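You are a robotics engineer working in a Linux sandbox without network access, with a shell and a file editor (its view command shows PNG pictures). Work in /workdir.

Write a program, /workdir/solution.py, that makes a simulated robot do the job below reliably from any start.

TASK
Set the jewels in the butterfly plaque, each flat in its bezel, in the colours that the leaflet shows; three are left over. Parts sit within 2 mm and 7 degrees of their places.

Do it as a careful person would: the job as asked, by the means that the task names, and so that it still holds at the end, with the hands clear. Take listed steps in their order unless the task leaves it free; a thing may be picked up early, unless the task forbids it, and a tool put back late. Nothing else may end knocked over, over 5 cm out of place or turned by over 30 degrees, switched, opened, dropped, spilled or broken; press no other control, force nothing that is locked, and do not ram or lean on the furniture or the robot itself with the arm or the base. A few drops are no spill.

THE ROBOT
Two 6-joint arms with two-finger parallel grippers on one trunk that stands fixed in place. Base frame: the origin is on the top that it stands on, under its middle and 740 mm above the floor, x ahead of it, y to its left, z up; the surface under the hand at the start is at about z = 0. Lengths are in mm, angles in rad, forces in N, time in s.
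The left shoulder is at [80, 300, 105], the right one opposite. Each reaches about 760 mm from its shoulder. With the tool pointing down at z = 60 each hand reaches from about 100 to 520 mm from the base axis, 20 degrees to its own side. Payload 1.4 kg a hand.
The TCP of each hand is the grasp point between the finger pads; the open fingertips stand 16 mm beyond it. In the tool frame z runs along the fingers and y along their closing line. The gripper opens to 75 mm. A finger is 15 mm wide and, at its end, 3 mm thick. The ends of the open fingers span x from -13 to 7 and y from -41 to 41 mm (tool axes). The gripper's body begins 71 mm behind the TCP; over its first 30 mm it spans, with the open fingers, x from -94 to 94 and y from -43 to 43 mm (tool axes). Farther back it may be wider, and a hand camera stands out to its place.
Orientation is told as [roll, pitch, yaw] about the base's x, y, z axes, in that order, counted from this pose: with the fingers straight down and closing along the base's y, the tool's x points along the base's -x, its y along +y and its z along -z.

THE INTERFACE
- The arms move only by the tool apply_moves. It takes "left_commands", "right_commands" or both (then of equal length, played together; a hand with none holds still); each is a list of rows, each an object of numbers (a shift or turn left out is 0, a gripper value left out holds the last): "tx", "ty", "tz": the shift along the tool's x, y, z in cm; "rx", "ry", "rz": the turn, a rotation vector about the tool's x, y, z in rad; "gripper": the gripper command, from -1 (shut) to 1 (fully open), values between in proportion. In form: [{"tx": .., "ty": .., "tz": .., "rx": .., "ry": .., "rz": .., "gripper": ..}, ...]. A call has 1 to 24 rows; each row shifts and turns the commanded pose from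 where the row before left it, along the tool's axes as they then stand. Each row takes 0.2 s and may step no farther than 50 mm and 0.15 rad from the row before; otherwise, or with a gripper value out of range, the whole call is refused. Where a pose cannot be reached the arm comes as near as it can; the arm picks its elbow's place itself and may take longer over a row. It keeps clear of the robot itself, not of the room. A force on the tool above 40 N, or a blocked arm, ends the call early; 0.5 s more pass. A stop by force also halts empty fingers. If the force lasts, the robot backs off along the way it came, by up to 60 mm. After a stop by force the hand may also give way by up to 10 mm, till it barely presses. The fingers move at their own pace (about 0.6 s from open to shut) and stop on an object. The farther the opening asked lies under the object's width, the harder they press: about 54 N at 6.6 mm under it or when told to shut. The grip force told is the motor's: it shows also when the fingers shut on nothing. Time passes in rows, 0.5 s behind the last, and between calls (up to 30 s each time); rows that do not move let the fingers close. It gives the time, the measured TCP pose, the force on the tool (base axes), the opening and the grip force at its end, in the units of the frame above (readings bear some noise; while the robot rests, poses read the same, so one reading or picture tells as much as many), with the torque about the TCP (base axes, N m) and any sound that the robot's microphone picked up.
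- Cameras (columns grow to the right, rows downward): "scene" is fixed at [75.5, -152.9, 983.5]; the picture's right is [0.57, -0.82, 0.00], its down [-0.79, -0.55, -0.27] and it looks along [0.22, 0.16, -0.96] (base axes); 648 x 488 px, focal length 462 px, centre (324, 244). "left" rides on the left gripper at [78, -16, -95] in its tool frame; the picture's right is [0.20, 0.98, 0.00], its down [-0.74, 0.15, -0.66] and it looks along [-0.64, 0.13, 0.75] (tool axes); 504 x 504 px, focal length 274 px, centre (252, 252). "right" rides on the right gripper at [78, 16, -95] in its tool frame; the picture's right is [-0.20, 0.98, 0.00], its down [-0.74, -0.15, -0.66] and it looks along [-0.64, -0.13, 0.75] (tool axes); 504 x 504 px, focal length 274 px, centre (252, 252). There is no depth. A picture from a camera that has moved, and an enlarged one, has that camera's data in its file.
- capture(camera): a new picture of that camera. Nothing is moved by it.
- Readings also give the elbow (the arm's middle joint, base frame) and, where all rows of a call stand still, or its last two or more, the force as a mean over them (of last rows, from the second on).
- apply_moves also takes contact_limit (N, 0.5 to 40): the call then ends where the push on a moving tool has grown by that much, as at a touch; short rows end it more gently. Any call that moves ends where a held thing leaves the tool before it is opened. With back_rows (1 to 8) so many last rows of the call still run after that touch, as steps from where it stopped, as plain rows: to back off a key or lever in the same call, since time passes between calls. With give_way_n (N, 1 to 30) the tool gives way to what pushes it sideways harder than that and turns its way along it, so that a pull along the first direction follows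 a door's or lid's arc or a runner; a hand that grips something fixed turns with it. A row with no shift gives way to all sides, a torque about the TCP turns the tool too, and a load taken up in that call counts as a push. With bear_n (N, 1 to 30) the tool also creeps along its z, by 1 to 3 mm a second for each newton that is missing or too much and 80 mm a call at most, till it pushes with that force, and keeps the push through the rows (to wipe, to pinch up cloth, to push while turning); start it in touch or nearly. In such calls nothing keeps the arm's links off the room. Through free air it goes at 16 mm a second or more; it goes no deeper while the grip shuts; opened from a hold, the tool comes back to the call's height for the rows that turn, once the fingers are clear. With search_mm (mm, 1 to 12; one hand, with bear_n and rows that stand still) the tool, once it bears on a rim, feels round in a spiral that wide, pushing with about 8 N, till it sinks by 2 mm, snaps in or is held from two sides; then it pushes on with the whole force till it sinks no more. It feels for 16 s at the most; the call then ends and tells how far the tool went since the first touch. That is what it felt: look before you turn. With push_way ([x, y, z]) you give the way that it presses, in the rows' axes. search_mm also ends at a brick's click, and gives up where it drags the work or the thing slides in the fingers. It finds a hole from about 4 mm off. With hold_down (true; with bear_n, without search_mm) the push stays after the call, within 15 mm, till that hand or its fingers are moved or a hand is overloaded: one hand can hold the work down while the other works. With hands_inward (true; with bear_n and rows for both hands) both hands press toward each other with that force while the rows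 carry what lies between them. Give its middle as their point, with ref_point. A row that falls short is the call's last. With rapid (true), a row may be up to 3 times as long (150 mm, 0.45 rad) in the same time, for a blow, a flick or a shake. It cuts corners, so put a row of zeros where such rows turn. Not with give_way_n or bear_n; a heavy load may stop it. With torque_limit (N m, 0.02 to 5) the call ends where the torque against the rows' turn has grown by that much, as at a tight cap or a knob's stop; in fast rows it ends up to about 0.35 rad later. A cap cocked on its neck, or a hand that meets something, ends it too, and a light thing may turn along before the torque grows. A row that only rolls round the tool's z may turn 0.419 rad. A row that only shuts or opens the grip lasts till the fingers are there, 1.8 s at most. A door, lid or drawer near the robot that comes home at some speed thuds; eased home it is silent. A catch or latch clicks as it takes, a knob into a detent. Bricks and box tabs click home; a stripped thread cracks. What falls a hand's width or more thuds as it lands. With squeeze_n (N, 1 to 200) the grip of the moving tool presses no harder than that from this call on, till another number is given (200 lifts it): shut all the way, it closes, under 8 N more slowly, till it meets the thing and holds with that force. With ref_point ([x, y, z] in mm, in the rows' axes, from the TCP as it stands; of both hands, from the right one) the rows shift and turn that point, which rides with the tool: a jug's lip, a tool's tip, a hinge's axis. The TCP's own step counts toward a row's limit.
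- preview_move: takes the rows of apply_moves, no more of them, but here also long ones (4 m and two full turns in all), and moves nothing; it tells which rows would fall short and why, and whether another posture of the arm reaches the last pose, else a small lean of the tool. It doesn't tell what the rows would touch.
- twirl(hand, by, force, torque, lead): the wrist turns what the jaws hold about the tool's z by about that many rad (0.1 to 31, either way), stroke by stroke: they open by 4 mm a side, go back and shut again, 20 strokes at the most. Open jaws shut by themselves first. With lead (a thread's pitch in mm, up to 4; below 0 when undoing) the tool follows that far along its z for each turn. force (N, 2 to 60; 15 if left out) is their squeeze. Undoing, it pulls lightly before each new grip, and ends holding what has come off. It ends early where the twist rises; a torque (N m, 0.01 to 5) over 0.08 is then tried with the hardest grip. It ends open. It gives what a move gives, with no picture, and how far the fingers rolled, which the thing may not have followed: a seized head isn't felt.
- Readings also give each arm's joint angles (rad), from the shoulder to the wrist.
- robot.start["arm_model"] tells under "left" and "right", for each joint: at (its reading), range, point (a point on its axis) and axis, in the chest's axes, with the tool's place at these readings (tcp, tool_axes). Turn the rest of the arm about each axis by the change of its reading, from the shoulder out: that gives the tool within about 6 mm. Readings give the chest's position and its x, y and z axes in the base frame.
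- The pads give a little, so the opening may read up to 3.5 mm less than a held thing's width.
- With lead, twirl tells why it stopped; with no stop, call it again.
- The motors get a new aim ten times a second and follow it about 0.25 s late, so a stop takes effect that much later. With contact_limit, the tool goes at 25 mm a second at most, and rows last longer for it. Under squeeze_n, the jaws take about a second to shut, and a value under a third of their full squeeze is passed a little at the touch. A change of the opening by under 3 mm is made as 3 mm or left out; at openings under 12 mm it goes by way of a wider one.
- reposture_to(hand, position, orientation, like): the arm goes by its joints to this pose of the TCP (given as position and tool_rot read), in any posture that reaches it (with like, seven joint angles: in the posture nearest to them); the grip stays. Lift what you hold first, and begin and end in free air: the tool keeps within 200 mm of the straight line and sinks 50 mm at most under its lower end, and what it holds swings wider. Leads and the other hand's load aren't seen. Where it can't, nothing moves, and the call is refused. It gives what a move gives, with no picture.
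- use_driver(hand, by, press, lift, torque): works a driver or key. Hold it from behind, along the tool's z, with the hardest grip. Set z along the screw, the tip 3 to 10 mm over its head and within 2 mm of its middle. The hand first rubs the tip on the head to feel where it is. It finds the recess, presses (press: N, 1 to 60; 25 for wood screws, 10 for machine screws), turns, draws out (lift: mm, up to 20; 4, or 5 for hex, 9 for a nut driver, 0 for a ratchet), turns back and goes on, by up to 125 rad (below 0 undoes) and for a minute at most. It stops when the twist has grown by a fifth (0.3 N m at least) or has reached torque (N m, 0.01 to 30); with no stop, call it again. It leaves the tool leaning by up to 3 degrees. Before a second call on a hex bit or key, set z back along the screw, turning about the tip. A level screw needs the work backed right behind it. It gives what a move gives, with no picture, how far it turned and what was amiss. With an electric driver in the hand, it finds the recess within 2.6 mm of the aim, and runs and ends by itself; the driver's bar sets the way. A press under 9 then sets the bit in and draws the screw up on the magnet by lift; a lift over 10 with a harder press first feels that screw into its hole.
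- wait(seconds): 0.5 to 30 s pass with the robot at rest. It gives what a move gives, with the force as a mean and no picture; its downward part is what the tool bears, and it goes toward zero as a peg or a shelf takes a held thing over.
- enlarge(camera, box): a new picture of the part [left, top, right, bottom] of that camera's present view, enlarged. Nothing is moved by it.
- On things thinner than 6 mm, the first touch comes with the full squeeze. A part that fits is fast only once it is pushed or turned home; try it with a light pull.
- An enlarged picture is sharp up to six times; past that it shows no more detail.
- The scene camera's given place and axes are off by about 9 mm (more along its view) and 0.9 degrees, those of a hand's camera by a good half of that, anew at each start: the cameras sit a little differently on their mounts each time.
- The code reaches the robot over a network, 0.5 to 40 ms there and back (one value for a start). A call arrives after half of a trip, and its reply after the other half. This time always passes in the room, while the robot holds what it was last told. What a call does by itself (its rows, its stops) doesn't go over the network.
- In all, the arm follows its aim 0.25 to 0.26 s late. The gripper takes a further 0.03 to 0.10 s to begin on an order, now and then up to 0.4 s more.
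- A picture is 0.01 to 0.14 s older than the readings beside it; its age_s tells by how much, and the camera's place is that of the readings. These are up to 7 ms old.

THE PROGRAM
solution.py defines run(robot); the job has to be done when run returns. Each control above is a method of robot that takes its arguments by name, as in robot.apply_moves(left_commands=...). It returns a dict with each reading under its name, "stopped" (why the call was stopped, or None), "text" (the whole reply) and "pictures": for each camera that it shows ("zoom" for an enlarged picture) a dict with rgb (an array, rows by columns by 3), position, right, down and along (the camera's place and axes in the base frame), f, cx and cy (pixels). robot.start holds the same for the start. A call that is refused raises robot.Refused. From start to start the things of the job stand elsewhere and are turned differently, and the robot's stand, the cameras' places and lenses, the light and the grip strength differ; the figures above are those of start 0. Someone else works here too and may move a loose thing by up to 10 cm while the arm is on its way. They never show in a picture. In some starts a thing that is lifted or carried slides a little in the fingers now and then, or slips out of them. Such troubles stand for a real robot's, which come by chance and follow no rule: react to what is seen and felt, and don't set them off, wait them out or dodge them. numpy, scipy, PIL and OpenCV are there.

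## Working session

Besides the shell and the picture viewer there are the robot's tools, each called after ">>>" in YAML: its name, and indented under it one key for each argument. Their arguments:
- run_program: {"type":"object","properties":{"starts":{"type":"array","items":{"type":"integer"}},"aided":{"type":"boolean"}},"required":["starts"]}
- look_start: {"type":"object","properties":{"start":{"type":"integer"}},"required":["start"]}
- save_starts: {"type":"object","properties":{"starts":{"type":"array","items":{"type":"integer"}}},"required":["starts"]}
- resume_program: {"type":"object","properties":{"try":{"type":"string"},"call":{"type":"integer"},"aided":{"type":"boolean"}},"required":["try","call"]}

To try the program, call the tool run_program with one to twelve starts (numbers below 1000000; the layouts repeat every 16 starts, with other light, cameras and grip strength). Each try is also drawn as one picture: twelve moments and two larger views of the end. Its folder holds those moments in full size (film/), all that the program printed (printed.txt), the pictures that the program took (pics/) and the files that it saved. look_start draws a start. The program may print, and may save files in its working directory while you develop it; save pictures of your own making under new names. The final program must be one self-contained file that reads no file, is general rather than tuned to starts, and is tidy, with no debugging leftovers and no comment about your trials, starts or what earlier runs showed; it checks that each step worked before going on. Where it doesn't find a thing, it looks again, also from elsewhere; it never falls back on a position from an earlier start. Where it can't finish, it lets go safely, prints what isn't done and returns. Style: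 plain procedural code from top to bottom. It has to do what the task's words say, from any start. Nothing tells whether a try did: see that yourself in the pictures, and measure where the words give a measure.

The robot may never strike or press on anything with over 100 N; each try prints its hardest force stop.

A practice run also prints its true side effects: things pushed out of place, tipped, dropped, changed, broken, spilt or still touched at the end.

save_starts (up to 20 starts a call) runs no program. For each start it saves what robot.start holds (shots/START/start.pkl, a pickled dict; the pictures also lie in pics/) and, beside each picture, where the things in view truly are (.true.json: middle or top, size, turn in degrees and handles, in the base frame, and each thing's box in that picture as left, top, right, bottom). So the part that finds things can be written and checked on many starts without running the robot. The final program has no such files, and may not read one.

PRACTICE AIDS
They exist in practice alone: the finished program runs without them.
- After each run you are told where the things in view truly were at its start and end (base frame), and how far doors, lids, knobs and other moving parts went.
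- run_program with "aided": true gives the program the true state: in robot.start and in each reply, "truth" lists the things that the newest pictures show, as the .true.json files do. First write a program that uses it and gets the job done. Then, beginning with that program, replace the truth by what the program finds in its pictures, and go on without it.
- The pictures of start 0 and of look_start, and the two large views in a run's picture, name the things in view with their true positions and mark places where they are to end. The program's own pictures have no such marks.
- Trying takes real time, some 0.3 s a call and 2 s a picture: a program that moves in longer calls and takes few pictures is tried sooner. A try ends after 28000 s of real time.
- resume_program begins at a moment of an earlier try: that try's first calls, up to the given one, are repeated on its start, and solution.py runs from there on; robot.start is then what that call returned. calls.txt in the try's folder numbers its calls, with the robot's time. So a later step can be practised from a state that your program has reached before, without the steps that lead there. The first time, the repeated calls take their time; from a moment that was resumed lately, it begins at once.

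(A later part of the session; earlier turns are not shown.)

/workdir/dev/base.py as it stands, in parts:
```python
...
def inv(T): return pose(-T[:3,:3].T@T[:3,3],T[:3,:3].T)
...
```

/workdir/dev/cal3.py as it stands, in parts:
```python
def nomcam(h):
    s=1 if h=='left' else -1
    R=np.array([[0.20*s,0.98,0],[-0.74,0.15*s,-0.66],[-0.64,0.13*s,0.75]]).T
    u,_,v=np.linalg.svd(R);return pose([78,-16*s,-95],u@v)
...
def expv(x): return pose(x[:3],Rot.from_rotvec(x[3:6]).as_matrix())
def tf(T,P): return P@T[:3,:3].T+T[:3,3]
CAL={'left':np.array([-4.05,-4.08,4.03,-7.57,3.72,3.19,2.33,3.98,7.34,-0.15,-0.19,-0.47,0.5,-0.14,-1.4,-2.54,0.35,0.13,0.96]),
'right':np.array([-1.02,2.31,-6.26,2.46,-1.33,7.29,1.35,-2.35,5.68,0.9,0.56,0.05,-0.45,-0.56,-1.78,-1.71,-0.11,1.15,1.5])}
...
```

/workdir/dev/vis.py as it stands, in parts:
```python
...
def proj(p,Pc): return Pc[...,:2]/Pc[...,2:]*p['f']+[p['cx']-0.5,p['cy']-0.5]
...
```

```bash
cd /workdir && cat dev/m7.py dev/plq.py dev/vis.py dev/jw.py dev/e2.py dev/e3.py; ls runs/004_start3 runs/004_start3/pics | head -30; python3 -c "
import json
d=json.load(open('shots/0/pics/'+sorted(__import__('os').listdir('shots/0/pics'))[-1]))
print(json.dumps(d)[:3000])
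"; ls shots/0/pics
```

```text
from jw import *
if 0: print(k,v[(v[:,1]>=-1e-6)&((v[:,0]>=-1e-6)|(k=='teardrop'))].round(2).tolist())
D=pickle.load(open('runs/005_start3/log.pkl','rb'))
P=[e for e in D['log'] if e['kind']=='pic' and e['tag']!='ctx' and e['tag'][:2]!='b_']
TR=[(318,273,-9),(384,274,-20),(251,341,1),(186,272,-10),(192,-168,-2),(254,-239,9),(391,-177,19),(258,-171,17),(322,-242,4)]
views=[]
for i,e in enumerate(P):
    x,y,a=TR[i//3];C=truecam(e['h'],read_pose(e['r'],e['h']));n=e['tag']
    J=pose([x,y,4],Rz(np.radians(a-1.2)))@pose([-(OUT[n][:,0].max()+OUT[n][:,0].min())/2,0,0],np.eye(3))
    p=e['pic'];f=p['rgb'].astype(np.float32);sat=(f.max(-1)-f.min(-1))/(f.max(-1)+10)
    lab,_=ndi.label(ndi.gaussian_filter(sat,1.5)>0.3);m=lab==np.argmax(np.bincount(lab.ravel())[1:])+1
    X=inv(C)@J;V=mesh(OUT[n],[(5,1),(10.5,1),(14,.82),(16,.5)])[0]
    if m[0].any() or m[-1].any(): continue
    for it in range(3):
        h=cv2.convexHull(proj(p,tf(X,V)).astype(np.float32));M=cv2.moments(h);c=np.array([M['m10'],M['m01']])/M['m00']
        cm=np.array(ndi.center_of_mass(ndi.binary_fill_holes(m)))[::-1];X[:2,3]+=(cm-c)*X[2,3]/p['f']
    views.append(dict(p=p,X=X,n=n,im=ndi.gaussian_filter(np.sqrt(f),(1,1,0)),X0=X.copy(),i=i))
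def prof(g): return [(0,1),(g[0],1),(g[1],1),(g[2],g[3]),(g[6],g[4])]
def pts(v,g,X,sel=None):
    V,E,F,N,Q=mesh(OUT[v['n']],prof(g),g[5] if v['n']=='teardrop' else 0)
    if sel is None:
        o=inv(X)[:3,3];vis=((o-Q)*N).sum(1)/np.linalg.norm(o-Q,axis=1)>0.0;sel=np.flatnonzero(vis[F].any(1)&(np.linalg.norm(V[E[:,0]]-V[E[:,1]],axis=1)>2)&(abs(V[E[:,0],2]-V[E[:,1],2])<1e-6))
    a,b=V[E[sel,0]],V[E[sel,1]];fr=np.array([.25,.5,.75])[None,:,None]
    uv=proj(v['p'],tf(X,a[:,None]*(1-fr)+b[:,None]*fr));t=uv[:,2]-uv[:,0];n=t[:,::-1]*[1,-1]/np.linalg.norm(t,axis=1)[:,None]
    return uv,n,sel
g=np.array([5,10.5,14,.82,.5,3.5,16]);
for reach in (1.0,1.0,0.8,0.8,0.6,0.5,0.4,0.4):
    for v in views:
        uv,n,sel=pts(v,g,v['X']);s=v['p']['f']/v['X'][2,3];d=np.linspace(-1,1,41)*reach*s
        S=lambda o:sample(v['im'],uv[:,:,None]+n[:,None,None]*(d+o)[None,None,:,None]).mean(1)
        G=np.linalg.norm(S(1)-S(-1),axis=-1);k=G.argmax(1);ok=(G.max(1)>0.35)&(k>0)&(k<40)
        v.update(sel=sel[ok],uv=(uv[:,1]+n*d[k][:,None])[ok],nn=n[ok],s=s)
    def res(v,g,x):
        X=v['X']@expv(x);dX=inv(v['X0'])@X
        return np.r_[((pts(v,g,X,v['sel'])[0][:,1]-v['uv'])*v['nn']).sum(1)/v['s'],Rot.from_matrix(dX[:3,:3]).as_rotvec()[:2]*100,dX[2,3]*(0.5 if reach>0.7 else 0.05),Rot.from_matrix(dX[:3,:3]).as_rotvec()[2]*3]
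    # Gauss-Newton over shape and all poses
    for it in range(3):
        rows=[];rs=[]
        for j,v in enumerate(views):
            r0=res(v,g,np.zeros(6));Jm=np.zeros((len(r0),7+6*len(views)))
            for k in range(7): Jm[:,k]=(res(v,g+np.eye(7)[k]*1e-4,np.zeros(6))-r0)/1e-4
            for k in range(6): Jm[:,7+6*j+k]=(res(v,g,np.eye(6)[k]*1e-4)-r0)/1e-4
            w=1/np.sqrt(1+(r0/(reach/4))**2);w[-4:]=1;rows.append(Jm*w[:,None]);rs.append(r0*w)
        x=np.linalg.lstsq(np.vstack(rows),-np.concatenate(rs),rcond=None)[0];g=g+x[:7]
        for j,v in enumerate(views): v['X']=v['X']@expv(x[7+6*j:13+6*j])
    print(reach,g.round(3),np.median(abs(np.concatenate(rs))).round(3))
ims=[]
for v in views:
    print(v['n'][:4],(inv(v['X0'])@v['X'])[2,3].round(1),np.degrees(logv(inv(v['X0'])@v['X'])[3:]).round(1),np.median(abs(res(v,g,np.zeros(6)))).round(2),end=' | ')
    im=(255*(v['p']['rgb']/255*1.6).clip(0,1)**0.7).astype(np.uint8).copy();uv,n,sel=pts(v,g,v['X'])
    for u in uv.reshape(-1,2): cv2.circle(im,tuple(np.rint(u).astype(int).tolist()),2,(0,0,0),-1)
    c=np.clip(uv.mean((0,1)).astype(int),180,324);ims.append(im[c[1]-180:c[1]+180,c[0]-180:c[0]+180])
ims=[ims[i] for i in (1,4,7,13,15,17,20,22)]
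cv2.imwrite('tmp/a.png',np.vstack([np.hstack(ims[:4]),np.hstack(ims[4:])])[:,:,::-1])
print()
for v in views:
    e=P[v['i']];C=truecam(e['h'],read_pose(e['r'],e['h']));n=v['n']
    W=C@v['X']@pose([(OUT[n][:,0].max()+OUT[n][:,0].min())/2,0,0],np.eye(3));print(n[:4],e['h'][0],(W[:3,3]-[*TR[v['i']//3][:2],4]).round(1),ik(e['h'],read_pose(e['r'],e['h'])).round(2),v['p']['f'],v['X'][:3,3].round())
from vis import *
UPPER=[(13.2,23.1),(28.7,55.1),(30.0,57.2),(31.7,59.0),(34.2,60.7),(80.5,89.5),(84.7,91.2),(88.3,91.6),(90.3,91.4),(109.5,87.8),(112.2,86.7),(114.3,85.3),(116.3,83.2),(118.2,80.3),(119.4,77.0),(125.7,25.4),(125.6,21.9),(125.1,19.5),(124.2,17.2),(114.4,2.4),(111.7,-0.6),(108.1,-2.8),(105.2,-3.5),(103.2,-3.7),(24.7,-2.0),(22.7,-1.6),(19.0,0.1),(16.7,1.9),(14.4,4.6)]
LOWER=[(17.1,-12.0),(19.7,-9.7),(21.4,-8.7),(24.2,-7.6),(27.4,-7.2),(65.8,-9.6),(68.7,-10.4),(72.2,-12.3),(100.2,-40.8),(101.5,-42.4),(102.7,-44.6),(103.5,-47.0),(104.0,-49.9),(102.8,-70.9),(101.6,-75.7),(99.6,-79.1),(96.7,-81.6),(94.5,-82.8),(91.3,-83.9),(70.1,-87.4),(65.6,-86.7),(61.2,-84.2),(27.4,-58.5),(25.5,-56.9),(23.8,-54.4),(23.0,-52.7),(14.1,-24.6),(13.6,-21.1),(13.9,-18.2),(15.4,-14.4),(17.1,-12.0)]
FEELER=[(3.5,62.0),(4.6,66.3),(6.6,70.3),(8.8,73.7),(11.7,77.1),(15.7,80.9),(19.5,84.1),(24.4,87.7)]
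BORDER=[(0,94.45),(124,94.45),(126.1,94.0),(127.9,92.8),(129.1,91.0),(129.5,89),(129.5,-89),(129.1,-91.0),(127.9,-92.8),(126.1,-94.0),(124,-94.45),(0,-94.45)]
def along(P,d):
    P=np.array(P,float);L=np.r_[0,np.cumsum(np.linalg.norm(np.diff(P,axis=0),axis=1))];t=np.arange(d/2,L[-1],d)
    f=lambda t: np.stack([np.interp(t,L,P[:,k]) for k in range(P.shape[1])],-1)
    T=f(t+0.1)-f(t-0.1);return f(t),T/np.linalg.norm(T,axis=1)[:,None]
_l=[along([(x*m,y,0) for x,y in c],2.0) for c in (UPPER,LOWER,FEELER,BORDER) for m in (1,-1)]
LP=np.vstack([a for a,b in _l]);LT=np.vstack([b for a,b in _l])
RINGS=[(0,46,13,13,0),(0,8,11,15.5,0),(0,-42,10,22,0)]+[(m*x,y,a,b,m*t) for m in(1,-1) for x,y,a,b,t in[(92,66,13,13,0),(100,20,13.5,13.5,0),(52,31,20,15.5,0.5),(44,-32,17.5,13,-0.7),(81,-62,13,13,0)]]
RP=np.vstack([tf(pose([x,y,2],Rz(t)),np.c_[a*np.cos(np.arange(16)*np.pi/8),b*np.sin(np.arange(16)*np.pi/8),np.zeros(16)]) for x,y,a,b,t in RINGS])
def blue(p): return np.log(ndi.gaussian_filter(p['rgb'][...,2].astype(np.float32),0.6)+8)
def ridges(p,g,X,reach):
    Pc=tf(X,LP);H,W=g.shape;ok=Pc[:,2]>30
    uv=proj(p,np.where(ok[:,None],Pc,1));ok&=(uv>3).all(1)&(uv<[W-4,H-4]).all(1)
    i=np.flatnonzero(ok);uv=uv[i]
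    t=proj(p,tf(X,LP[i]+LT[i]))-uv;n=t[:,::-1]*[1,-1]/np.linalg.norm(t,axis=1)[:,None]
    side=LT[i][:,[1,0,2]]*[1,-1,0];mm=abs(((proj(p,tf(X,LP[i]+side))-uv)*n).sum(1))
    w=np.maximum(mm*1.1,2.0)
    d=np.linspace(-1,1,int(reach*4)*2+1)*reach
    S=lambda o: sample(g,uv[:,None]+n[:,None]*(d[None]+o[:,None])[...,None])
    c=(S(w*0.2)+S(-w*0.2))/2;a,b=S(w),S(-w)
    r=np.minimum(a,b)-c;k=r.argmax(1);j=np.arange(len(i))
    e=np.exp(c);ref=np.exp(np.minimum(a,b))[j,k]
    wt=np.clip((ref+e[j,k])[:,None]/2-e,0,None)*(abs(d[None]-d[k][:,None])<w[:,None])
    off=(wt*d).sum(1)/(wt.sum(1)+1e-9)
    good=(r[j,k]>0.12)&(k>1)&(k<len(d)-2)
    return i[good],(uv+n*off[:,None])[good],n[good],len(i)
def fit_lines(p,X,reaches=(8,5,3,2.5)):
    g=blue(p)
    for reach in reaches:
        i,uv,n,tot=ridges(p,g,X,reach)
        if len(i)<15: return X,0,tot,9
        c=LP[i].mean(0);Tc=pose(c,np.eye(3))
        f=lambda x: ((proj(p,tf(X@Tc@expv(x)@inv(Tc),LP[i]))-uv)*n).sum(1)
        r=least_squares(f,np.zeros(6),loss='cauchy',f_scale=max(reach/8,0.3),x_scale=[1,1,1,.01,.01,.01],max_nfev=15);X=X@Tc@expv(r.x)@inv(Tc)
    return X,(abs(r.fun)<0.7).sum(),tot,np.median(abs(r.fun))
def coarse(p,X,sig=(10,0.05),N=4000,seed=0):
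    g=blue(p);k=cv2.getStructuringElement(cv2.MORPH_ELLIPSE,(15,15))
    rgb=ndi.gaussian_filter(p['rgb'].astype(np.float32),(1,1,0))
    m=(cv2.morphologyEx(g,cv2.MORPH_BLACKHAT,k)>0.3)&(rgb[...,0]>1.2*rgb[...,2])
    dt=cv2.distanceTransform((~m).astype(np.uint8),cv2.DIST_L2,3);H,W=dt.shape
    rng=np.random.default_rng(seed);P=np.vstack([LP[::3],RP])
    Pc=tf(X,P);piv=np.array([0,0,130.]);best=np.zeros((1,6))
    for scale,cap in[(1,16),(.4,12),(.2,8),(.1,5),(.04,4)]:
        x=best[rng.integers(len(best),size=N)]+rng.normal(size=(N,6))*np.repeat(sig,3)*scale;x[:len(best)]=best
        Q=np.einsum('nij,pj->npi',Rot.from_rotvec(x[:,3:]).as_matrix(),Pc-piv)+piv+x[:,None,:3]
        Q[...,2]=np.maximum(Q[...,2],1);uv=np.rint(proj(p,Q)).astype(int);ok=(uv>=0).all(-1)&(uv<[W,H]).all(-1)
        v=dt[uv[...,1].clip(0,H-1),uv[...,0].clip(0,W-1)]
        sc=(ok*(0.55-np.minimum(v/cap,1)).clip(-0.15,1)).sum(1)
        best=x[np.argsort(-sc)[:30]];N=1500
    return pose(piv,np.eye(3))@expv(best[0])@pose(-piv,np.eye(3))@X
def draw(p,X,P=LP,im=None,col=(255,0,0)):
    im=p['rgb'].copy() if im is None else im
    Pc=tf(X,P)
    for u in proj(p,Pc[Pc[:,2]>10]): 
        if abs(u).max()<5000: cv2.circle(im,tuple(np.rint(u*8).astype(int).tolist()),4,col,-1,cv2.LINE_AA,3)
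    return im
import sys; sys.path.insert(0,'/workdir/dev')
from base import *
import cv2
from scipy import ndimage as ndi
from scipy.optimize import least_squares
np.set_printoptions(suppress=True,linewidth=170)
def campose(p): return pose(p['position'],Rot.from_matrix(np.array([p['right'],p['down'],p['along']]).T).as_matrix())
def tf(T,P): return P@T[:3,:3].T+T[:3,3]
def proj(p,Pc): return Pc[...,:2]/Pc[...,2:]*p['f']+[p['cx']-0.5,p['cy']-0.5]
def expv(x): return pose(x[:3],Rot.from_rotvec(x[3:6]).as_matrix())
def sample(img,uv):
    sh=uv.shape[:-1];uv=uv.reshape(-1,2)
    if img.ndim==2: return ndi.map_coordinates(img,[uv[:,1],uv[:,0]],order=1,mode='nearest').reshape(sh)
    return np.stack([ndi.map_coordinates(img[...,c],[uv[:,1],uv[:,0]],order=1,mode='nearest') for c in range(img.shape[2])],-1).reshape(sh+(-1,))
def rectify(pics,X,z=0,s=5,ext=(145,110)):
    xs=np.arange(-ext[0]*s,ext[0]*s+1)/s;ys=np.arange(ext[1]*s,-ext[1]*s-1,-1)/s
    G=np.stack([*np.meshgrid(xs,ys),np.full((len(ys),len(xs)),z)],-1)
    acc=np.zeros(G.shape);W=np.zeros(G.shape[:2])+1e-9
    for p in pics:
        uv=proj(p,tf(X,G)).astype(np.float32);H,Wd=p['rgb'].shape[:2]
        w=np.clip(np.minimum(np.minimum(uv[...,0],Wd-1-uv[...,0]),np.minimum(uv[...,1],H-1-uv[...,1])),0,None)**2
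        acc+=cv2.remap(p['rgb'].astype(np.float32),uv[...,0],uv[...,1],cv2.INTER_CUBIC)*w[...,None];W+=w
    return acc/W[...,None]
from vis import *
exec(open('/workdir/dev/cal3.py').read())
def sym(h): h=np.array(h,float);lo=h[::-1]*[1,-1];return np.vstack([h,lo[abs(lo[:,1])>1e-9]])
def sym2(h): h=np.array(h,float);b=h[::-1]*[-1,1];return sym(np.vstack([h,b[abs(b[:,0])>1e-9]]))
def ngon(n,a,b): t=np.arange(n)*2*np.pi/n;return np.c_[a*np.cos(t),b*np.sin(t)]
def offset(P,d):
    E=np.roll(P,-1,0)-P;N=E[:,::-1]*[1,-1];N/=np.linalg.norm(N,axis=1)[:,None];M=np.roll(N,1,0)
    return P+d*(N+M)/(1+(N*M).sum(1))[:,None]
INNER={'round':ngon(16,11.09,11.09),'hexagon':ngon(6,13.14,13.14),'oval':sym2([(16.6,0),(14.91,5.15),(10.25,9.13),(3.66,11.31)]),
'square':sym2([(10.08,7.73),(7.73,10.08)]),'oblong':sym2([(14.07,5.23),(9.76,9.58)]),'marquise':sym2([(21.11,0),(12.85,6.58),(4.64,9.13)]),
'teardrop':sym([(26.56,0),(14.98,9.02),(2.4,14.09),(-5.25,14.1),(-11.84,10.25),(-15.56,3.7)])}
OUT={k:offset(v,-0.58) for k,v in INNER.items()}
def mesh(P,prof,c=0):
    n=len(P);V=np.vstack([np.c_[(P-[c,0])*s+[c,0],np.full(n,z)] for z,s in prof]);K=len(prof)
    faces=[list(range(n))[::-1]]+[[k*n+i,k*n+(i+1)%n,(k+1)*n+(i+1)%n,(k+1)*n+i] for k in range(K-1) for i in range(n)]+[[(K-1)*n+i for i in range(n)]]
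    ed={}
    for fi,f in enumerate(faces):
        for a,b in zip(f,f[1:]+f[:1]): ed.setdefault((min(a,b),max(a,b)),[]).append(fi)
    N=np.array([np.cross(V[f[1]]-V[f[0]],V[f[2]]-V[f[1]]) for f in faces]);N/=np.linalg.norm(N,axis=1)[:,None]
    return V,np.array(list(ed)),np.array(list(ed.values())),N,np.array([V[f[0]] for f in faces])
def tool(p,yaw,pitch=0,roll=0): return pose(p,Rz(yaw)@Ry(pitch)@Rx(roll)@R0)
def run(robot):
    rng=np.random.default_rng(1)
    L=Arm(robot,'left');R=Arm(robot,'right')
    L.jgo(tool([200,540,120],1.0));R.jgo(tool([200,-540,120],-1.0))
    L.pic(cam='scene',tag='scene')
    for y in [190,240,290]:
        for x in [175,232,290]:
            L.pic([x,y,x+108,y+81],cam='scene',tag='tile')
    for A,yaw0 in [(L,-0.9),(R,1.0)]:
        A.jgo(tool([330,BASE[A.h][1]*0.7,120],0))
        for g in [1,0.4,-0.3,-1,1]:
            A.jgo(A.C,grip=g,still=3);A.pic([126,100,378,352],tag='fingers')
        n=0
        while n<22:
            T=tool([rng.uniform(170,320),rng.uniform(-50,170),rng.uniform(60,100)],yaw0+rng.uniform(-1.7,1.7),rng.choice([0,0,-0.3,0.2]))
            if margin(A.h,T)<0.08: continue
            U=A.C.copy();U[2,3]=max(U[2,3],85)
            V=T.copy();V[2,3]=max(V[2,3],85)
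            if margin(A.h,V)<0.03: continue
            A.jgo(U);A.jgo(V);A.jgo(T,still=1);A.pic(tag='view');n+=1
        if A is L:
            A.jgo(tool([240,63,100],-0.5));A.jgo(tool([240,63,65],-0.5))
            q0=ik(A.h,A.C)
            for j in range(6):
                for k in [3,0,-1,-2,-3,-1,0,1,2,3,0]:
                    q=q0.copy();q[j]+=k*[0.008,0.01,0.01,0.015,0.015,0.02][j]
                    A.jgo(fk(A.h,q),still=1);A.pic(tag='lash%d'%j)
        U=A.C.copy();U[2,3]=100;A.jgo(U)
        A.jgo(tool([330,BASE[A.h][1]*1.0,120],0))
    save(robot)
def run(robot):
    L=Arm(robot,'left');R=Arm(robot,'right')
    J={'left':[('round',318,273),('oval',384,274),('square',251,341),('oval',186,272)],'right':[('oblong',192,-168),('marquise',254,-239),('teardrop',391,-177),('hexagon',258,-171),('teardrop',322,-242)]}
    PL=pose([240,63,20],Rz(np.radians(-85.3)))
    B=[('b_'+n,*tf(PL,np.array([x,y,0.]))[:2]) for n,x,y in [('round',-92,66),('hexagon',-100,20),('teardrop',-52,31),('oval',-44,-32),('square',-81,-62),('oblong',0,8),('marquise',0,-42)]]
    def zoom(A,P,half,tag):
        Pc=tf(inv(truecam(A.h,read_pose(A.r,A.h))),np.array(P,float));u=Pc[:2]/Pc[2]*273.7+252
        u=np.clip(u,half,504-half);A.pic([int(u[0]-half),int(u[1]-half),int(u[0]+half),int(u[1]+half)],tag=tag)
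    for A in (L,R):
        for n,x,y in J[A.h]+(B if A is L else []):
            b=n.startswith('b_');bear=np.arctan2(y-BASE[A.h][1],x-60)
            for yaw,back in [(bear,45),(bear+1.3*(1 if A is R else -1),0),(bear-1.3*(1 if A is R else -1),-45)]:
                if b and back<0: back=0
                T=tocmd(A.h,tool([x+back*np.cos(yaw),y+back*np.sin(yaw),52 if b else 50],yaw))
                if T is None or margin(A.h,T)<0.05: continue
                U=A.C.copy();U[2,3]=max(U[2,3],80);V=T.copy();V[2,3]=80
                A.jgo(U);A.jgo(V);A.jgo(T,still=2,grip=1)
                if b: A.pic(tag='ctx')
                zoom(A,[x,y,22 if b else 12],55,n)
        U=A.C.copy();U[2,3]=100;A.jgo(U)
        A.jgo(tool([330,BASE[A.h][1]*1.0,120],0))
    save(robot)
runs/004_start3:
calls.txt
film
film.png
log.pkl
pics
printed.txt
solution.py

runs/004_start3/pics:
000_left.json
000_left.png
000_right.json
000_right.png
000_scene.json
000_scene.png
004_scene.json
004_scene.png
005_zoom.json
005_zoom.png
006_zoom.json
006_zoom.png
007_zoom.json
007_zoom.png
008_zoom.json
008_zoom.png
009_zoom.json
009_zoom.png
010_zoom.json
010_zoom.png
{"time_s": 0.0, "things": [{"name": "butterfly plaque", "centre": [329.0, 122.0, 12.0], "size": [270.0, 200.0, 24.0], "yaw": -17.0, "tilt": 0, "foot_top_z": [0.0, 24.0], "box": [209, 134, 360, 274]}, {"name": "yellow round jewel", "centre": [328.0, 346.0, 12.0], "size": [21.0, 21.0, 16.0], "yaw": -22.0, "tilt": 0, "foot_top_z": [4.0, 20.0], "box": [200, 144, 210, 155]}, {"name": "red oblong jewel", "centre": [195.0, -167.0, 12.0], "size": [27.0, 18.0, 16.0], "yaw": 6.0, "tilt": 0, "foot_top_z": [4.0, 20.0], "box": [355, 319, 367, 333]}, {"name": "blue marquise jewel", "centre": [267.0, -229.0, 12.0], "size": [40.0, 17.0, 16.0], "yaw": 17.0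, "tilt": 0, "foot_top_z": [4.0, 20.0], "box": [400, 305, 410, 324]}, {"name": "purple teardrop jewel", "centre": [203.0, -235.0, 12.0], "size": [41.0, 27.0, 16.0], "yaw": -10.0, "tilt": 0, "foot_top_z": [4.0, 20.0], "box": [381, 335, 398, 351]}, {"name": "pink round jewel", "centre": [263.0, 360.0, 12.0], "size": [21.0, 21.0, 16.0], "yaw": -38.0, "tilt": 0, "foot_top_z": [4.0, 20.0], "box": [177, 162, 188, 173]}, {"name": "teal hexagon jewel", "centre": [261.0, -161.0, 12.0], "size": [25.0, 22.0, 16.0], "yaw": 26.0, "tilt": 0, "foot_top_z": [4.0, 20.0], "box": [370, 292, 381, 305]}, {"name": "green oval jewel", "centre": [342.0, 413.0, 12.0], "size": [32.0, 21.0, 16.0], "yaw": 0.0, "tilt": 0, "foot_top_z": [4.0, 20.0], "box": [180, 123, 193, 137]}, {"name": "orange square jewel", "centre": [278.0, 427.0, 12.0], "size": [19.0, 19.0, 16.0], "yaw": -12.0, "tilt": 0, "foot_top_z": [4.0, 20.0], "box": [159, 142, 170, 154]}, {"name": "purple teardrop jewel", "centre": [394.0, -148.0, 12.0], "size": [41.0, 27.0, 16.0], "yaw": 28.0, "tilt": 0, "foot_top_z": [4.0, 20.0], "box": [397, 235, 410, 254]}, {"name": "teal hexagon jewel", "centre": [399.0, -216.0, 12.0], "size": [25.0, 22.0, 16.0], "yaw": 39.0, "tilt": 0, "foot_top_z": [4.0, 20.0], "box": [426, 254, 438, 266]}, {"name": "green oval jewel", "centre": [392.0, 332.0, 12.0], "size": [32.0, 21.0, 16.0], "yaw": -33.0, "tilt": 0, "foot_top_z": [4.0, 20.0], "box": [220, 126, 234, 137]}, {"name": "orange square jewel", "centre": [327.0, -155.0, 12.0], "size": [19.0, 19.0, 16.0], "yaw": 9.0, "tilt": 0, "foot_top_z": [4.0, 20.0], "box": [384, 266, 396, 277]}, {"name": "green teardrop jewel", "centre": [335.0, -222.0, 12.0], "size": [41.0, 27.0, 16.0], "yaw": 12.0, "tilt": 0, "foot_top_z": [4.0, 20.0], "box": [411, 277, 425, 296]},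 {"name": "blue round jewel", "centre": [407.0, 398.0, 12.0], "size": [21.0, 21.0, 16.0], "yaw": -14.0, "tilt": 0, "foot_top_z": [4.0, 20.0], "box": [207, 108, 213, 118]}, {"name": "jewel tray", "centre": [303.0, 386.0, 5.0], "size": [165.0, 290.0, 9.0], "yaw": -102.0, "tilt": 0, "foot_top_z": [0.0, 9.0], "box": [148, 92, 255, 214]}]}
000_left.json
000_left.png
000_left.true.json
000_right.json
000_right.png
000_right.true.json
000_scene.json
000_scene.png
000_scene.true.json
```

View /workdir/tmp/scenes0.png

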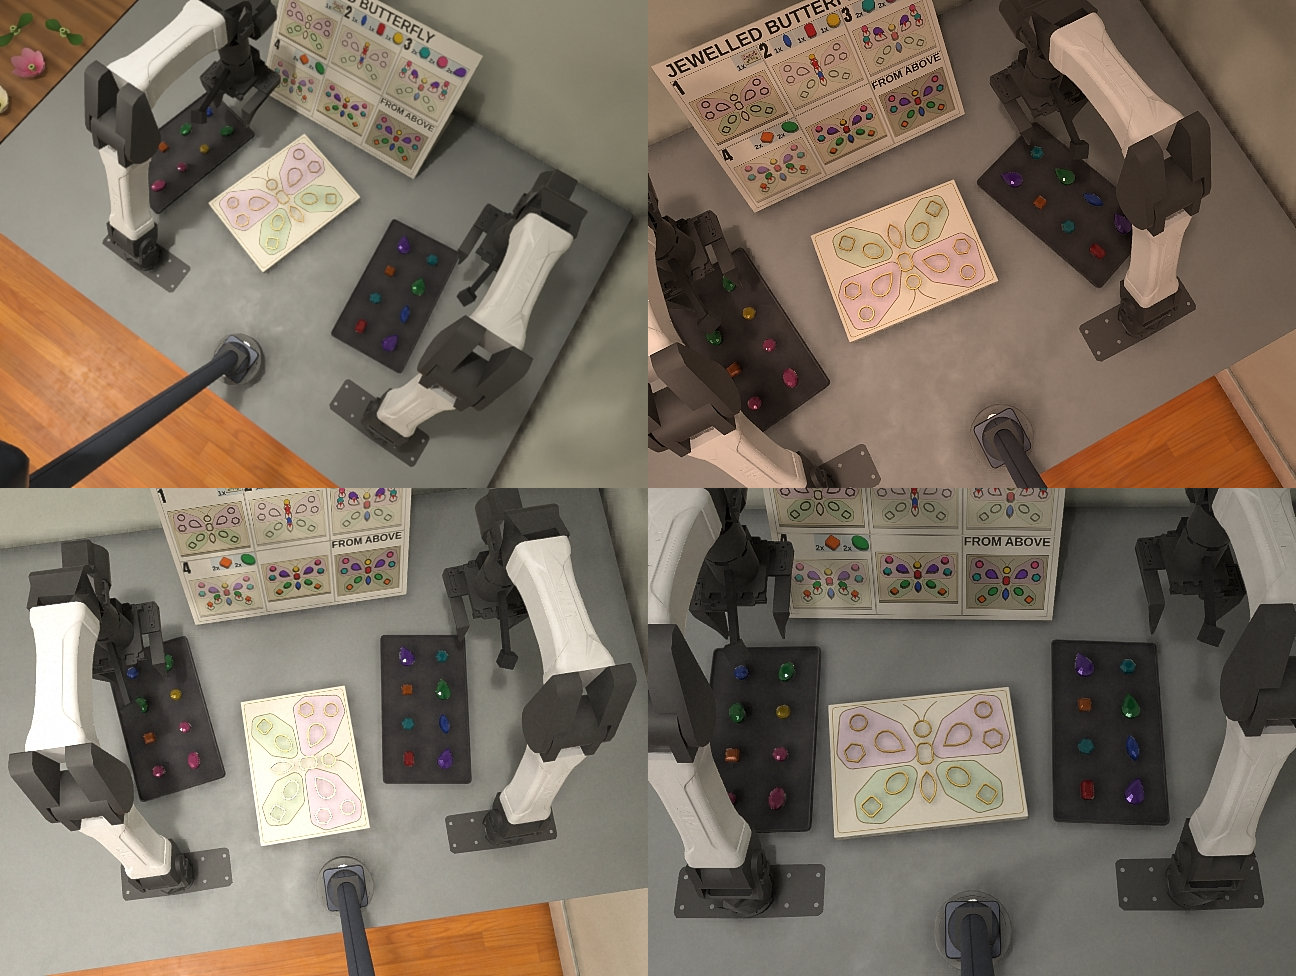

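```bash
cd /workdir && cat > dev/v1.py <<'E'
import pickle,numpy as np,cv2
D=pickle.load(open('runs/004_start3/log.pkl','rb'))
F=[e for e in D['log'] if e['kind']=='pic' and e['tag']=='fingers']
V=[e for e in D['log'] if e['kind']=='pic' and e['tag']=='view']
g=lambda a:(255*(a/255*1.5).clip(0,1)**0.6).astype(np.uint8)
r1=np.hstack([g(F[i]['pic']['rgb']) for i in (0,2,3)])
r2=np.hstack([V[i]['pic']['rgb'] for i in (0,5,30)])
cv2.imwrite('tmp/a.png',np.vstack([r1,r2])[:,:,::-1])
E
python3 dev/v1.py
```

```text
(no output)
```

View /workdir/tmp/a.png

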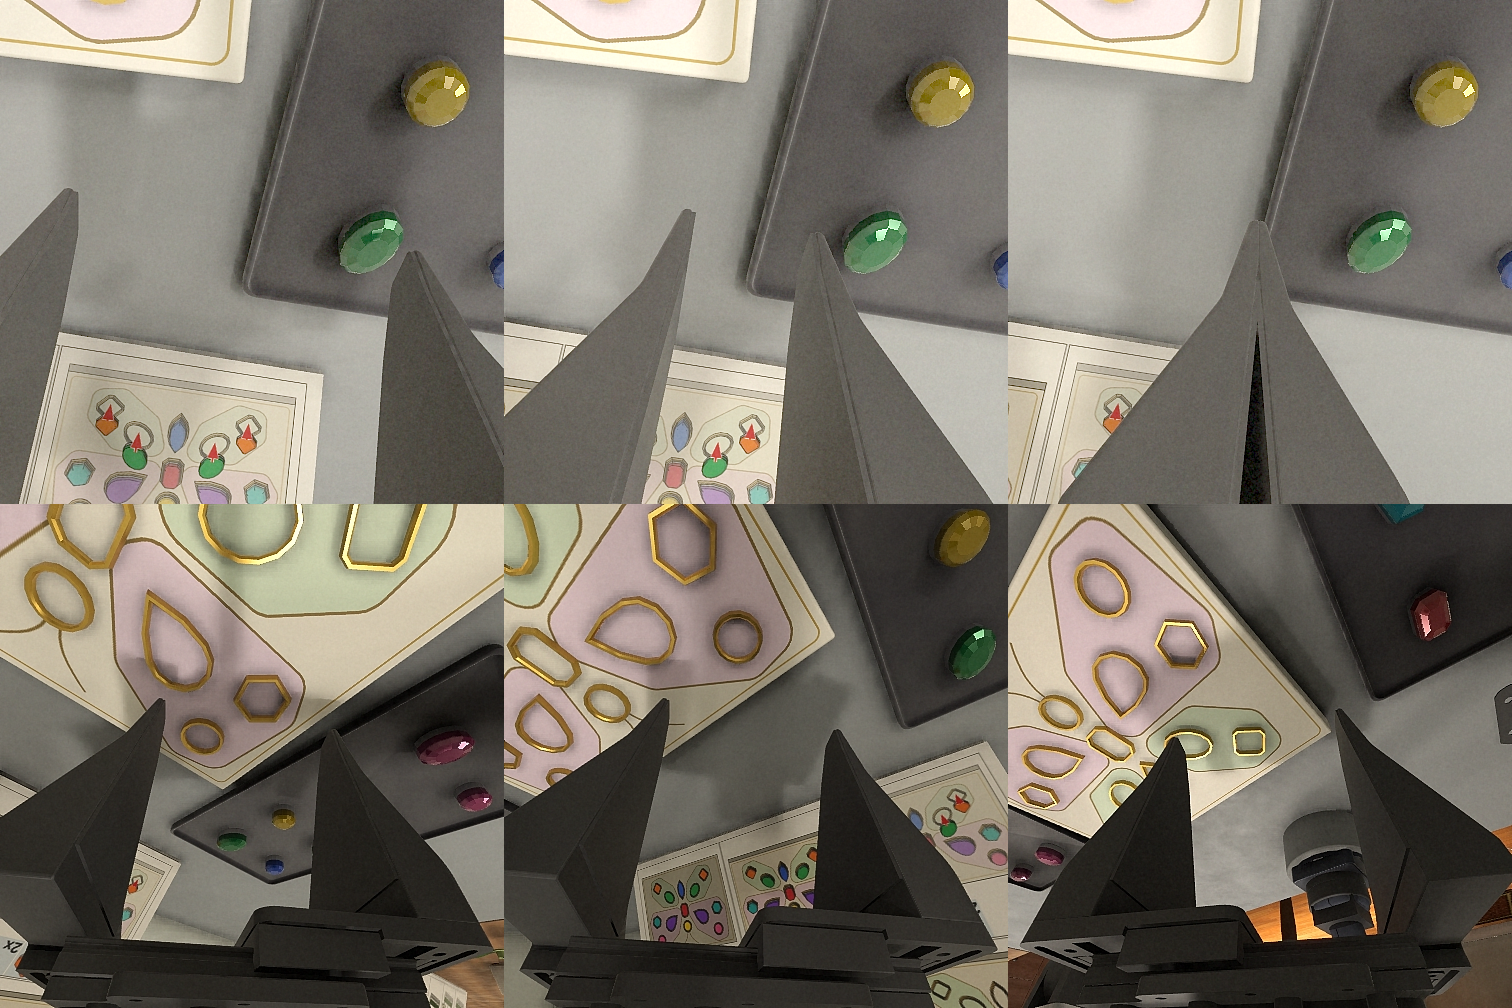

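```bash
cd /workdir && cat > dev/truth.py <<'E'
import json,glob,numpy as np,pickle
def truth(n):
    T={}
    for f in glob.glob(f'/workdir/shots/{n}/pics/*.true.json'):
        for t in json.load(open(f))['things']: T[(t['name'],*t['centre'])]=t
    return list(T.values())
def start(n): return pickle.load(open(f'/workdir/shots/{n}/start.pkl','rb'))
E
cat > dev/g1.py <<'E'
from truth import *
for n in range(16):
    T=truth(n);s=start(n)
    P=[t for t in T if 'plaque' in t['name']][0];L=[t for t in T if 'leaflet' in t['name']]
    J=np.array([t['centre'][:2] for t in T if t['name'].endswith('jewel')])
    print(n,'plaque',P['centre'][:2],P['yaw'],'leaflet',[(t['centre'],t['size'],t['yaw']) for t in L],'J',len(J),J.min(0),J.max(0),np.round(s['left_position']),np.round(s['right_position']),set(t['name'] for t in T if not any(k in t['name'] for k in('jewel','plaque','leaflet'))))
E
python3 dev/g1.py
```

```text
0 plaque [329.0, 122.0] -17.0 leaflet [] J 14 [ 195. -235.] [407. 427.] [397. 296. 123.] [ 393. -296.  126.] set()
1 plaque [336.0, 9.0] 85.0 leaflet [] J 14 [ 191. -359.] [437. 359.] [398. 296. 107.] [ 394. -296.  126.] set()
2 plaque [225.0, 43.0] -179.0 leaflet [] J 14 [ 200. -246.] [456. 345.] [397. 296. 131.] [ 397. -296.  124.] set()
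3 plaque [240.0, 63.0] -84.0 leaflet [] J 15 [ 185. -245.] [391. 342.] [394. 296. 122.] [ 397. -296.  124.] set()
4 plaque [297.0, 0.0] -14.0 leaflet [] J 15 [ 194. -318.] [407. 350.] [397. 295. 128.] [ 397. -296.  124.] set()
5 plaque [255.0, -28.0] 2.0 leaflet [] J 15 [ 191. -308.] [408. 305.] [396. 296. 129.] [ 398. -296.  124.] set()
6 plaque [335.0, 202.0] -89.0 leaflet [] J 14 [ 158. -147.] [405. 513.] [202. 522. 120.] [ 393. -296.  127.] set()
7 plaque [224.0, -10.0] 18.0 leaflet [] J 15 [ 184. -285.] [393. 388.] [397. 295. 132.] [ 397. -296.  124.] set()
8 plaque [294.0, 226.0] -10.0 leaflet [([630.0, 203.0, 133.0], [420.0, 193.0, 265.0], -90.0)] J 14 [179. -73.] [440. 546.] [395. 296. 122.] [ 397. -296.  125.] set()
9 plaque [324.0, -2.0] -167.0 leaflet [] J 15 [ 189. -295.] [393. 324.] [397. 296. 125.] [ 396. -296.  124.] set()
10 plaque [212.0, 4.0] 179.0 leaflet [] J 15 [ 230. -271.] [472. 297.] [392. 295. 122.] [ 397. -296.  124.] set()
11 plaque [320.0, 106.0] -161.0 leaflet [] J 14 [ 180. -222.] [440. 455.] [398. 296. 113.] [ 398. -295.  124.] set()
12 plaque [291.0, -73.0] -11.0 leaflet [] J 14 [ 242. -404.] [546. 249.] [398. 296. 121.] [ 397. -296.  124.] set()
13 plaque [352.0, 217.0] -86.0 leaflet [] J 14 [ 135. -138.] [398. 530.] [194. 526. 127.] [ 392. -296.  126.] set()
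14 plaque [250.0, -89.0] 160.0 leaflet [] J 14 [ 170. -408.] [421. 223.] [397. 296. 127.] [ 398. -296.  124.] set()
15 plaque [277.0, 221.0] 16.0 leaflet [] J 14 [ 168. -118.] [405. 548.] [185. 530. 116.] [ 398. -296.  124.] set()
```

View /workdir/tmp/scenes3.png

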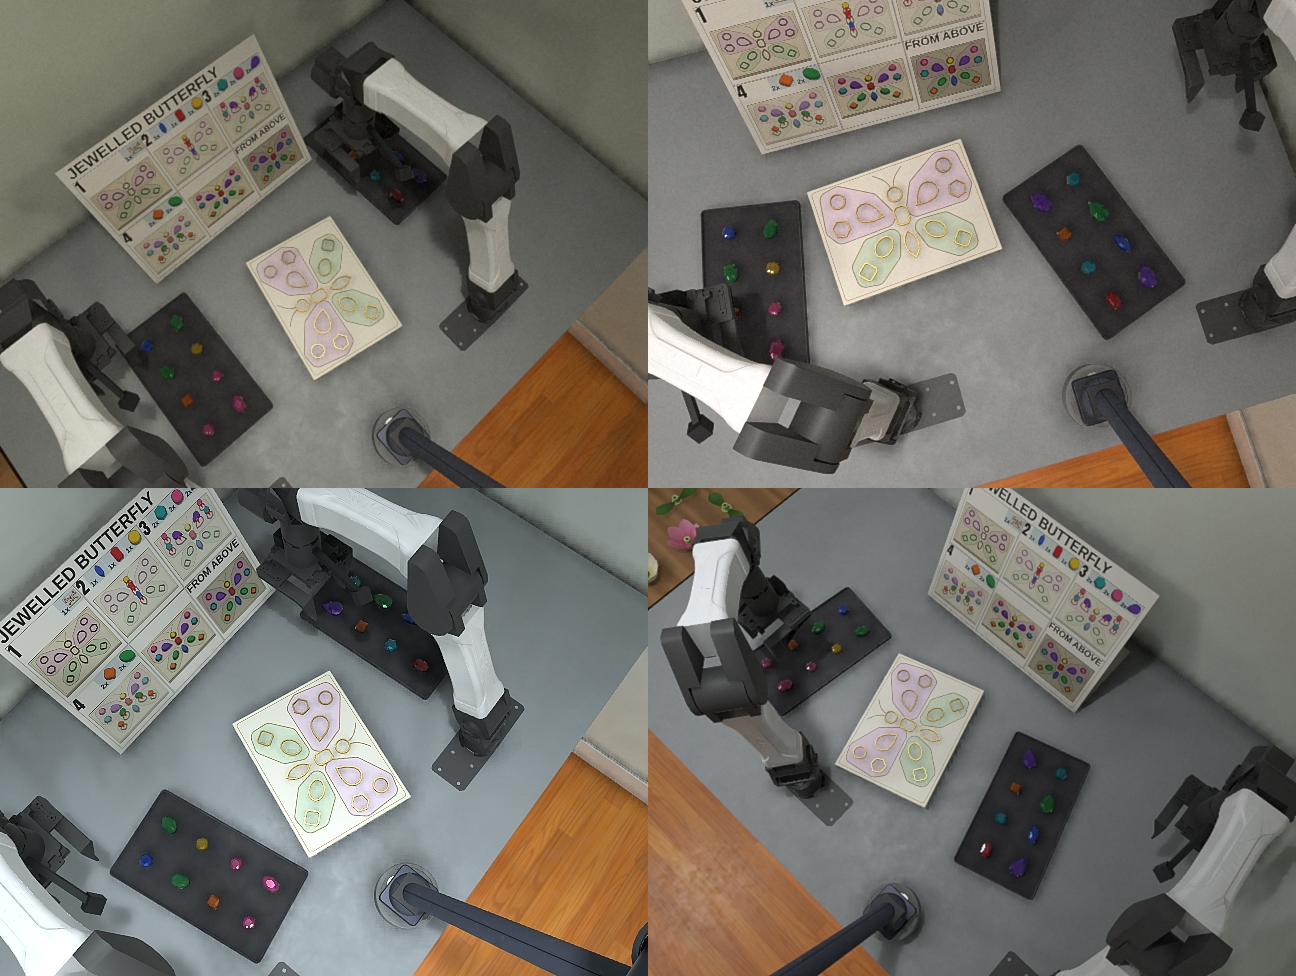

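```bash
cd /workdir && cat > dev/f1.py <<'E'
from vis import *
exec(open('/workdir/dev/cal3.py').read())
D=pickle.load(open('runs/004_start3/log.pkl','rb'))
F=[e for e in D['log'] if e['kind']=='pic' and e['tag']=='fingers']
rows=[]
for h in ('left','right'):
    M=nomcam(h)@expv(CAL[h][6:12]*[1,1,1,.01,.01,.01]);ims=[]
    for e in [e for e in F if e['h']==h][:4]:
        p=e['pic'];w=e['r'][h+'_width'];print(h,w,p['f'],p['cx'],p['cy'])
        im=(255*(p['rgb']/255*1.8).clip(0,1)**0.6).astype(np.uint8)
        for s in (1,-1):
            c=proj(p,tf(inv(M),np.array([7.5,s*(w/2+1.5),16.])));x0,y0=int(c[0])-45,int(c[1])-25
            t=cv2.resize(im[y0:y0+120,max(x0,0):max(x0,0)+90],None,fx=4,fy=4,interpolation=cv2.INTER_CUBIC)
            for P in [(7.5,0,16),(7.5,3,16),(-7.5,0,16)]:
                u=(proj(p,tf(inv(M),np.array([P[0],s*(w/2+P[1]),P[2]])))-[max(x0,0),y0]+.5)*4-.5
                cv2.circle(t,tuple(np.rint(u).astype(int).tolist()),3,(255,0,0),-1)
            ims.append(t)
    rows.append(np.hstack([ims[i] for i in (0,1,4,5)]))
cv2.imwrite('tmp/a.png',np.vstack(rows)[:,:,::-1])
E
python3 dev/f1.py && python3 dev/m9.py 2>&1 | grep -A0 -E "tilt|all"
```

```text
left 75.0 547.5 252.0 304.0
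left 52.9 547.5 252.0 304.0
left 25.9 547.5 252.0 304.0
left 0.0 547.5 252.0 304.0
right 75.0 547.5 252.0 304.0
right 52.9 547.5 252.0 304.0
right 25.9 547.5 252.0 304.0
right 0.0 547.5 252.0 304.0
left tilt rms [0.52 0.53 0.22 0.46 0.37 0.57] [  0.1   0.2   0.4  -5.5   2.1   1.6  -0.1   0.1   0.1   1.1 -11.9  -2.9  -0.7   0.2  -2.1]
--
left all rms [0.45 0.5  0.17 0.39 0.33 0.49] [  0.2  -0.4   0.3  -6.    1.1   1.7  -0.1   0.1   0.2   0.7   0.9   0.  -12.5  -2.   -0.7   0.2  -2.1  -0.3  -0.3  -0.3  -0.6  -1.3   0.   -0.6   0.9  -0.4   0.3   0.8
--
right tilt rms [0.37 0.4  0.21 0.36 0.27 0.52] [ 0.8 -0.7 -0.4  2.  -0.5  7.  -0.2  0.1  0.4  1.5 10.5  2.5  0.4 -0.4 -0.9]
--
right all rms [0.37 0.38 0.18 0.23 0.16 0.48] [ 1.   0.1 -1.4  1.7  0.2  7.1 -0.2  0.   0.5  0.8  0.6 -0.2 10.2  1.8 -0.7 -0.1 -1.1 -0.3  0.1 -0.3 -1.2 -1.2  0.   0.2  0.1 -0.1  0.6 -0.7 -0.1]
```

View /workdir/tmp/a.png

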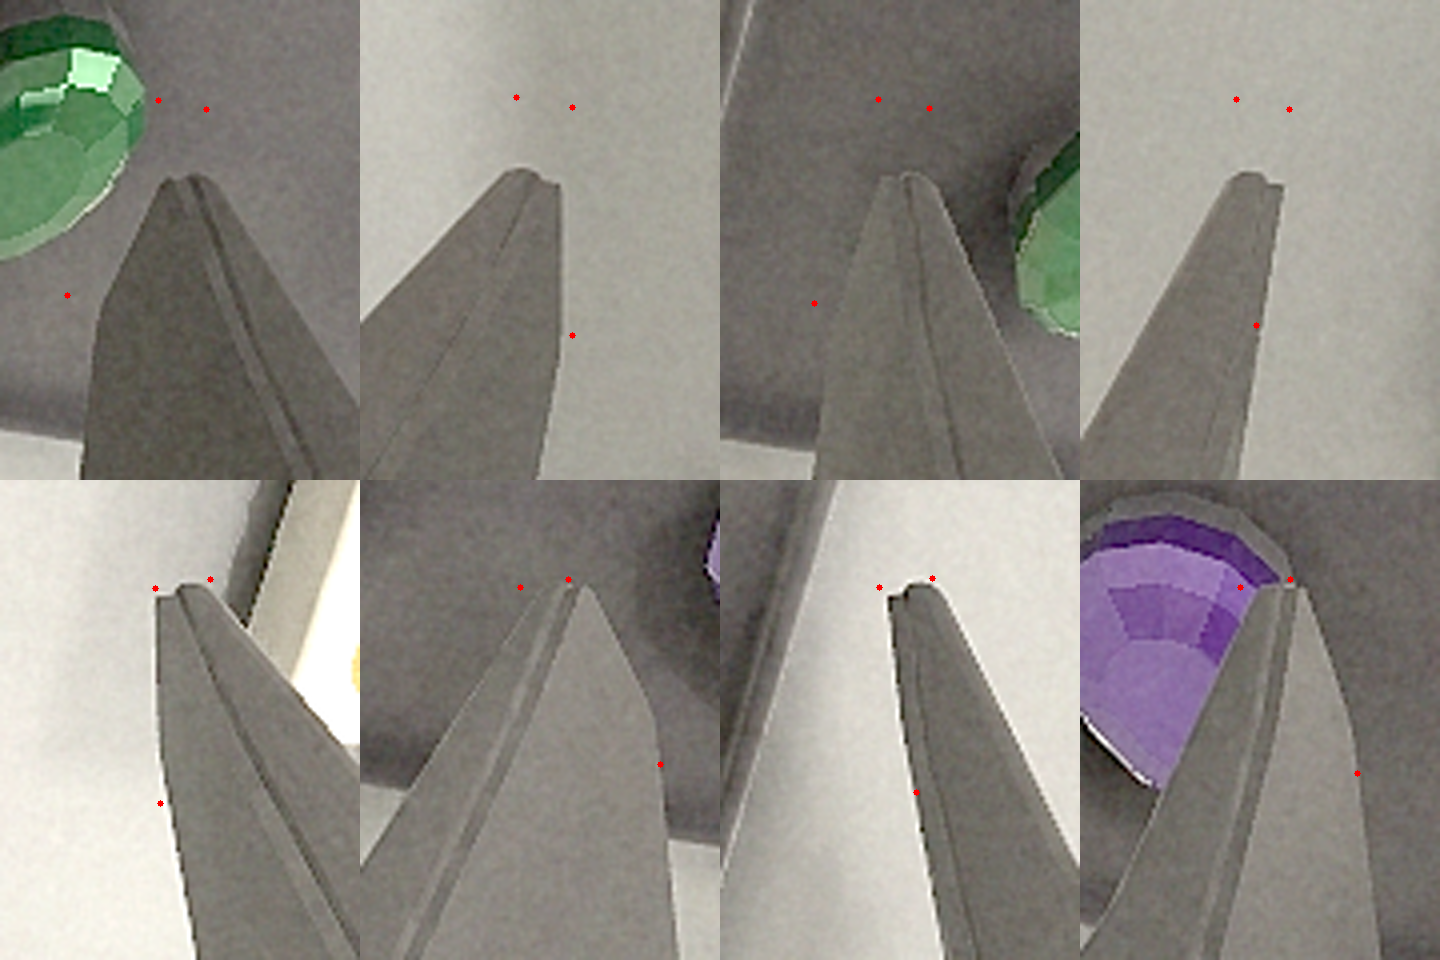

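```bash
cd /workdir
cat > dev/c1.py <<'E'
from truth import *
import cv2,collections
H=collections.defaultdict(list)
def chroma(rgb): 
    s=rgb.sum(-1)+15
    return ((2*rgb[...,0]-rgb[...,1]-rgb[...,2])+1j*3**.5*(rgb[...,1]-rgb[...,2]))/s
ims=[]
for n in range(16):
    s=start(n);out=[]
    for cam in ('scene','left','right'):
        rgb=s['pictures'][cam]['rgb'].astype(np.float32)
        f=cv2.GaussianBlur(rgb,(0,0),2).reshape(-1,3)[::7]+2;f=f[(f.max(1)<240)&(f.mean(1)>40)]
        w=np.median(f/f.mean(1,keepdims=True),0);out.append(w.round(2))
        c=chroma(cv2.GaussianBlur(rgb/w.astype(np.float32),(0,0),0.7))
        if cam=='scene' and n in(0,1,12,14): ims.append((np.clip(abs(c),0,1)*255).astype(np.uint8))
        for t in json.load(open(f'shots/{n}/pics/000_{cam}.true.json'))['things']:
            if t['name'].endswith('jewel'):
                l,tp,r,b=t['box'];v=c[max(tp,0):b+1,max(l,0):r+1].ravel()
                if len(v)<60: continue
                v=v[np.argsort(-abs(v))[:len(v)//2]];m=np.median(v.real)+1j*np.median(v.imag)
                H[t['name'].split()[0]].append((np.degrees(np.angle(m)),abs(m)))
    print(n,*out)
for k,v in H.items():
    v=np.array(v);v[:,0]=(v[:,0]+60)%360-60;print(k,len(v),np.percentile(v[:,0],[0,5,50,95,100]).round(),np.percentile(v[:,1],[0,5,50,95]).round(2))
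cv2.imwrite('tmp/a.png',np.vstack([np.hstack(ims[:2]),np.hstack(ims[2:])]))
E
python3 dev/c1.py
```

```text
Traceback (most recent call last):
  File "/workdir/dev/c1.py", line 18, in <module>
    l,tp,r,b=t['box'];v=c[max(tp,0):b+1,max(l,0):r+1].ravel()
             ~^^^^^^^
KeyError: 'box'
```

```bash
cd /workdir && sed -i "s/if t\['name'\].endswith('jewel'):/if t['name'].endswith('jewel') and 'box' in t:/" dev/c1.py && python3 dev/c1.py
```

```text
0 [1.07 1.02 0.91] [1.05 1.02 0.94] [1.04 1.02 0.94]
1 [1.18 0.99 0.84] [1.02 1.01 0.98] [1.01 1.01 0.98]
2 [1.05 1.01 0.94] [1.08 1.01 0.93] [1.06 1.02 0.93]
3 [1.04 1.01 0.95] [1.06 1.02 0.93] [1.06 1.02 0.93]
4 [1.02 1.01 0.97] [1.02 1.01 0.97] [0.98 1.02 1.  ]
5 [1.01 1.02 0.97] [1.04 1.   0.96] [1.01 1.02 0.97]
6 [0.95 1.02 1.03] [1.06 1.   0.94] [1.03 1.   0.97]
7 [0.94 1.   1.06] [0.97 1.   1.04] [1. 1. 1.]
8 [1.08 1.01 0.92] [1.09 1.02 0.89] [1.1  1.01 0.89]
9 [1.02 1.01 0.97] [1.   1.01 0.99] [1.01 1.02 0.97]
10 [1.01 1.   0.99] [1.02 1.   0.99] [1.03 1.01 0.97]
11 [1.01 1.01 0.97] [1.02 1.01 0.97] [0.95 1.02 1.02]
12 [1.04 1.02 0.94] [1.   1.02 0.99] [1.08 1.01 0.93]
13 [1.02 1.   0.98] [1.03 1.01 0.96] [0.98 1.03 0.99]
14 [0.96 1.01 1.03] [0.96 1.01 1.03] [0.96 1.02 1.03]
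15 [1.   1.01 1.  ] [1.03 1.   0.97] [1.   1.01 0.99]
yellow 30 [41. 45. 47. 48. 48.] [0.23 0.42 0.54 0.66]
red 17 [-3. -3. -2.  1.  2.] [0.49 0.52 0.7  0.79]
blue 42 [227. 228. 229. 230. 239.] [0.09 0.39 0.56 0.64]
purple 43 [260. 260. 262. 264. 266.] [0.32 0.35 0.44 0.49]
pink 43 [-30. -29. -26. -19.  18.] [0.05 0.28 0.38 0.45]
teal 46 [184. 186. 188. 190. 190.] [0.13 0.32 0.45 0.53]
green 80 [124. 129. 134. 136. 137.] [0.21 0.3  0.4  0.5 ]
orange 49 [-15.  18.  20.  21.  22.] [0.07 0.4  0.61 0.68]
```

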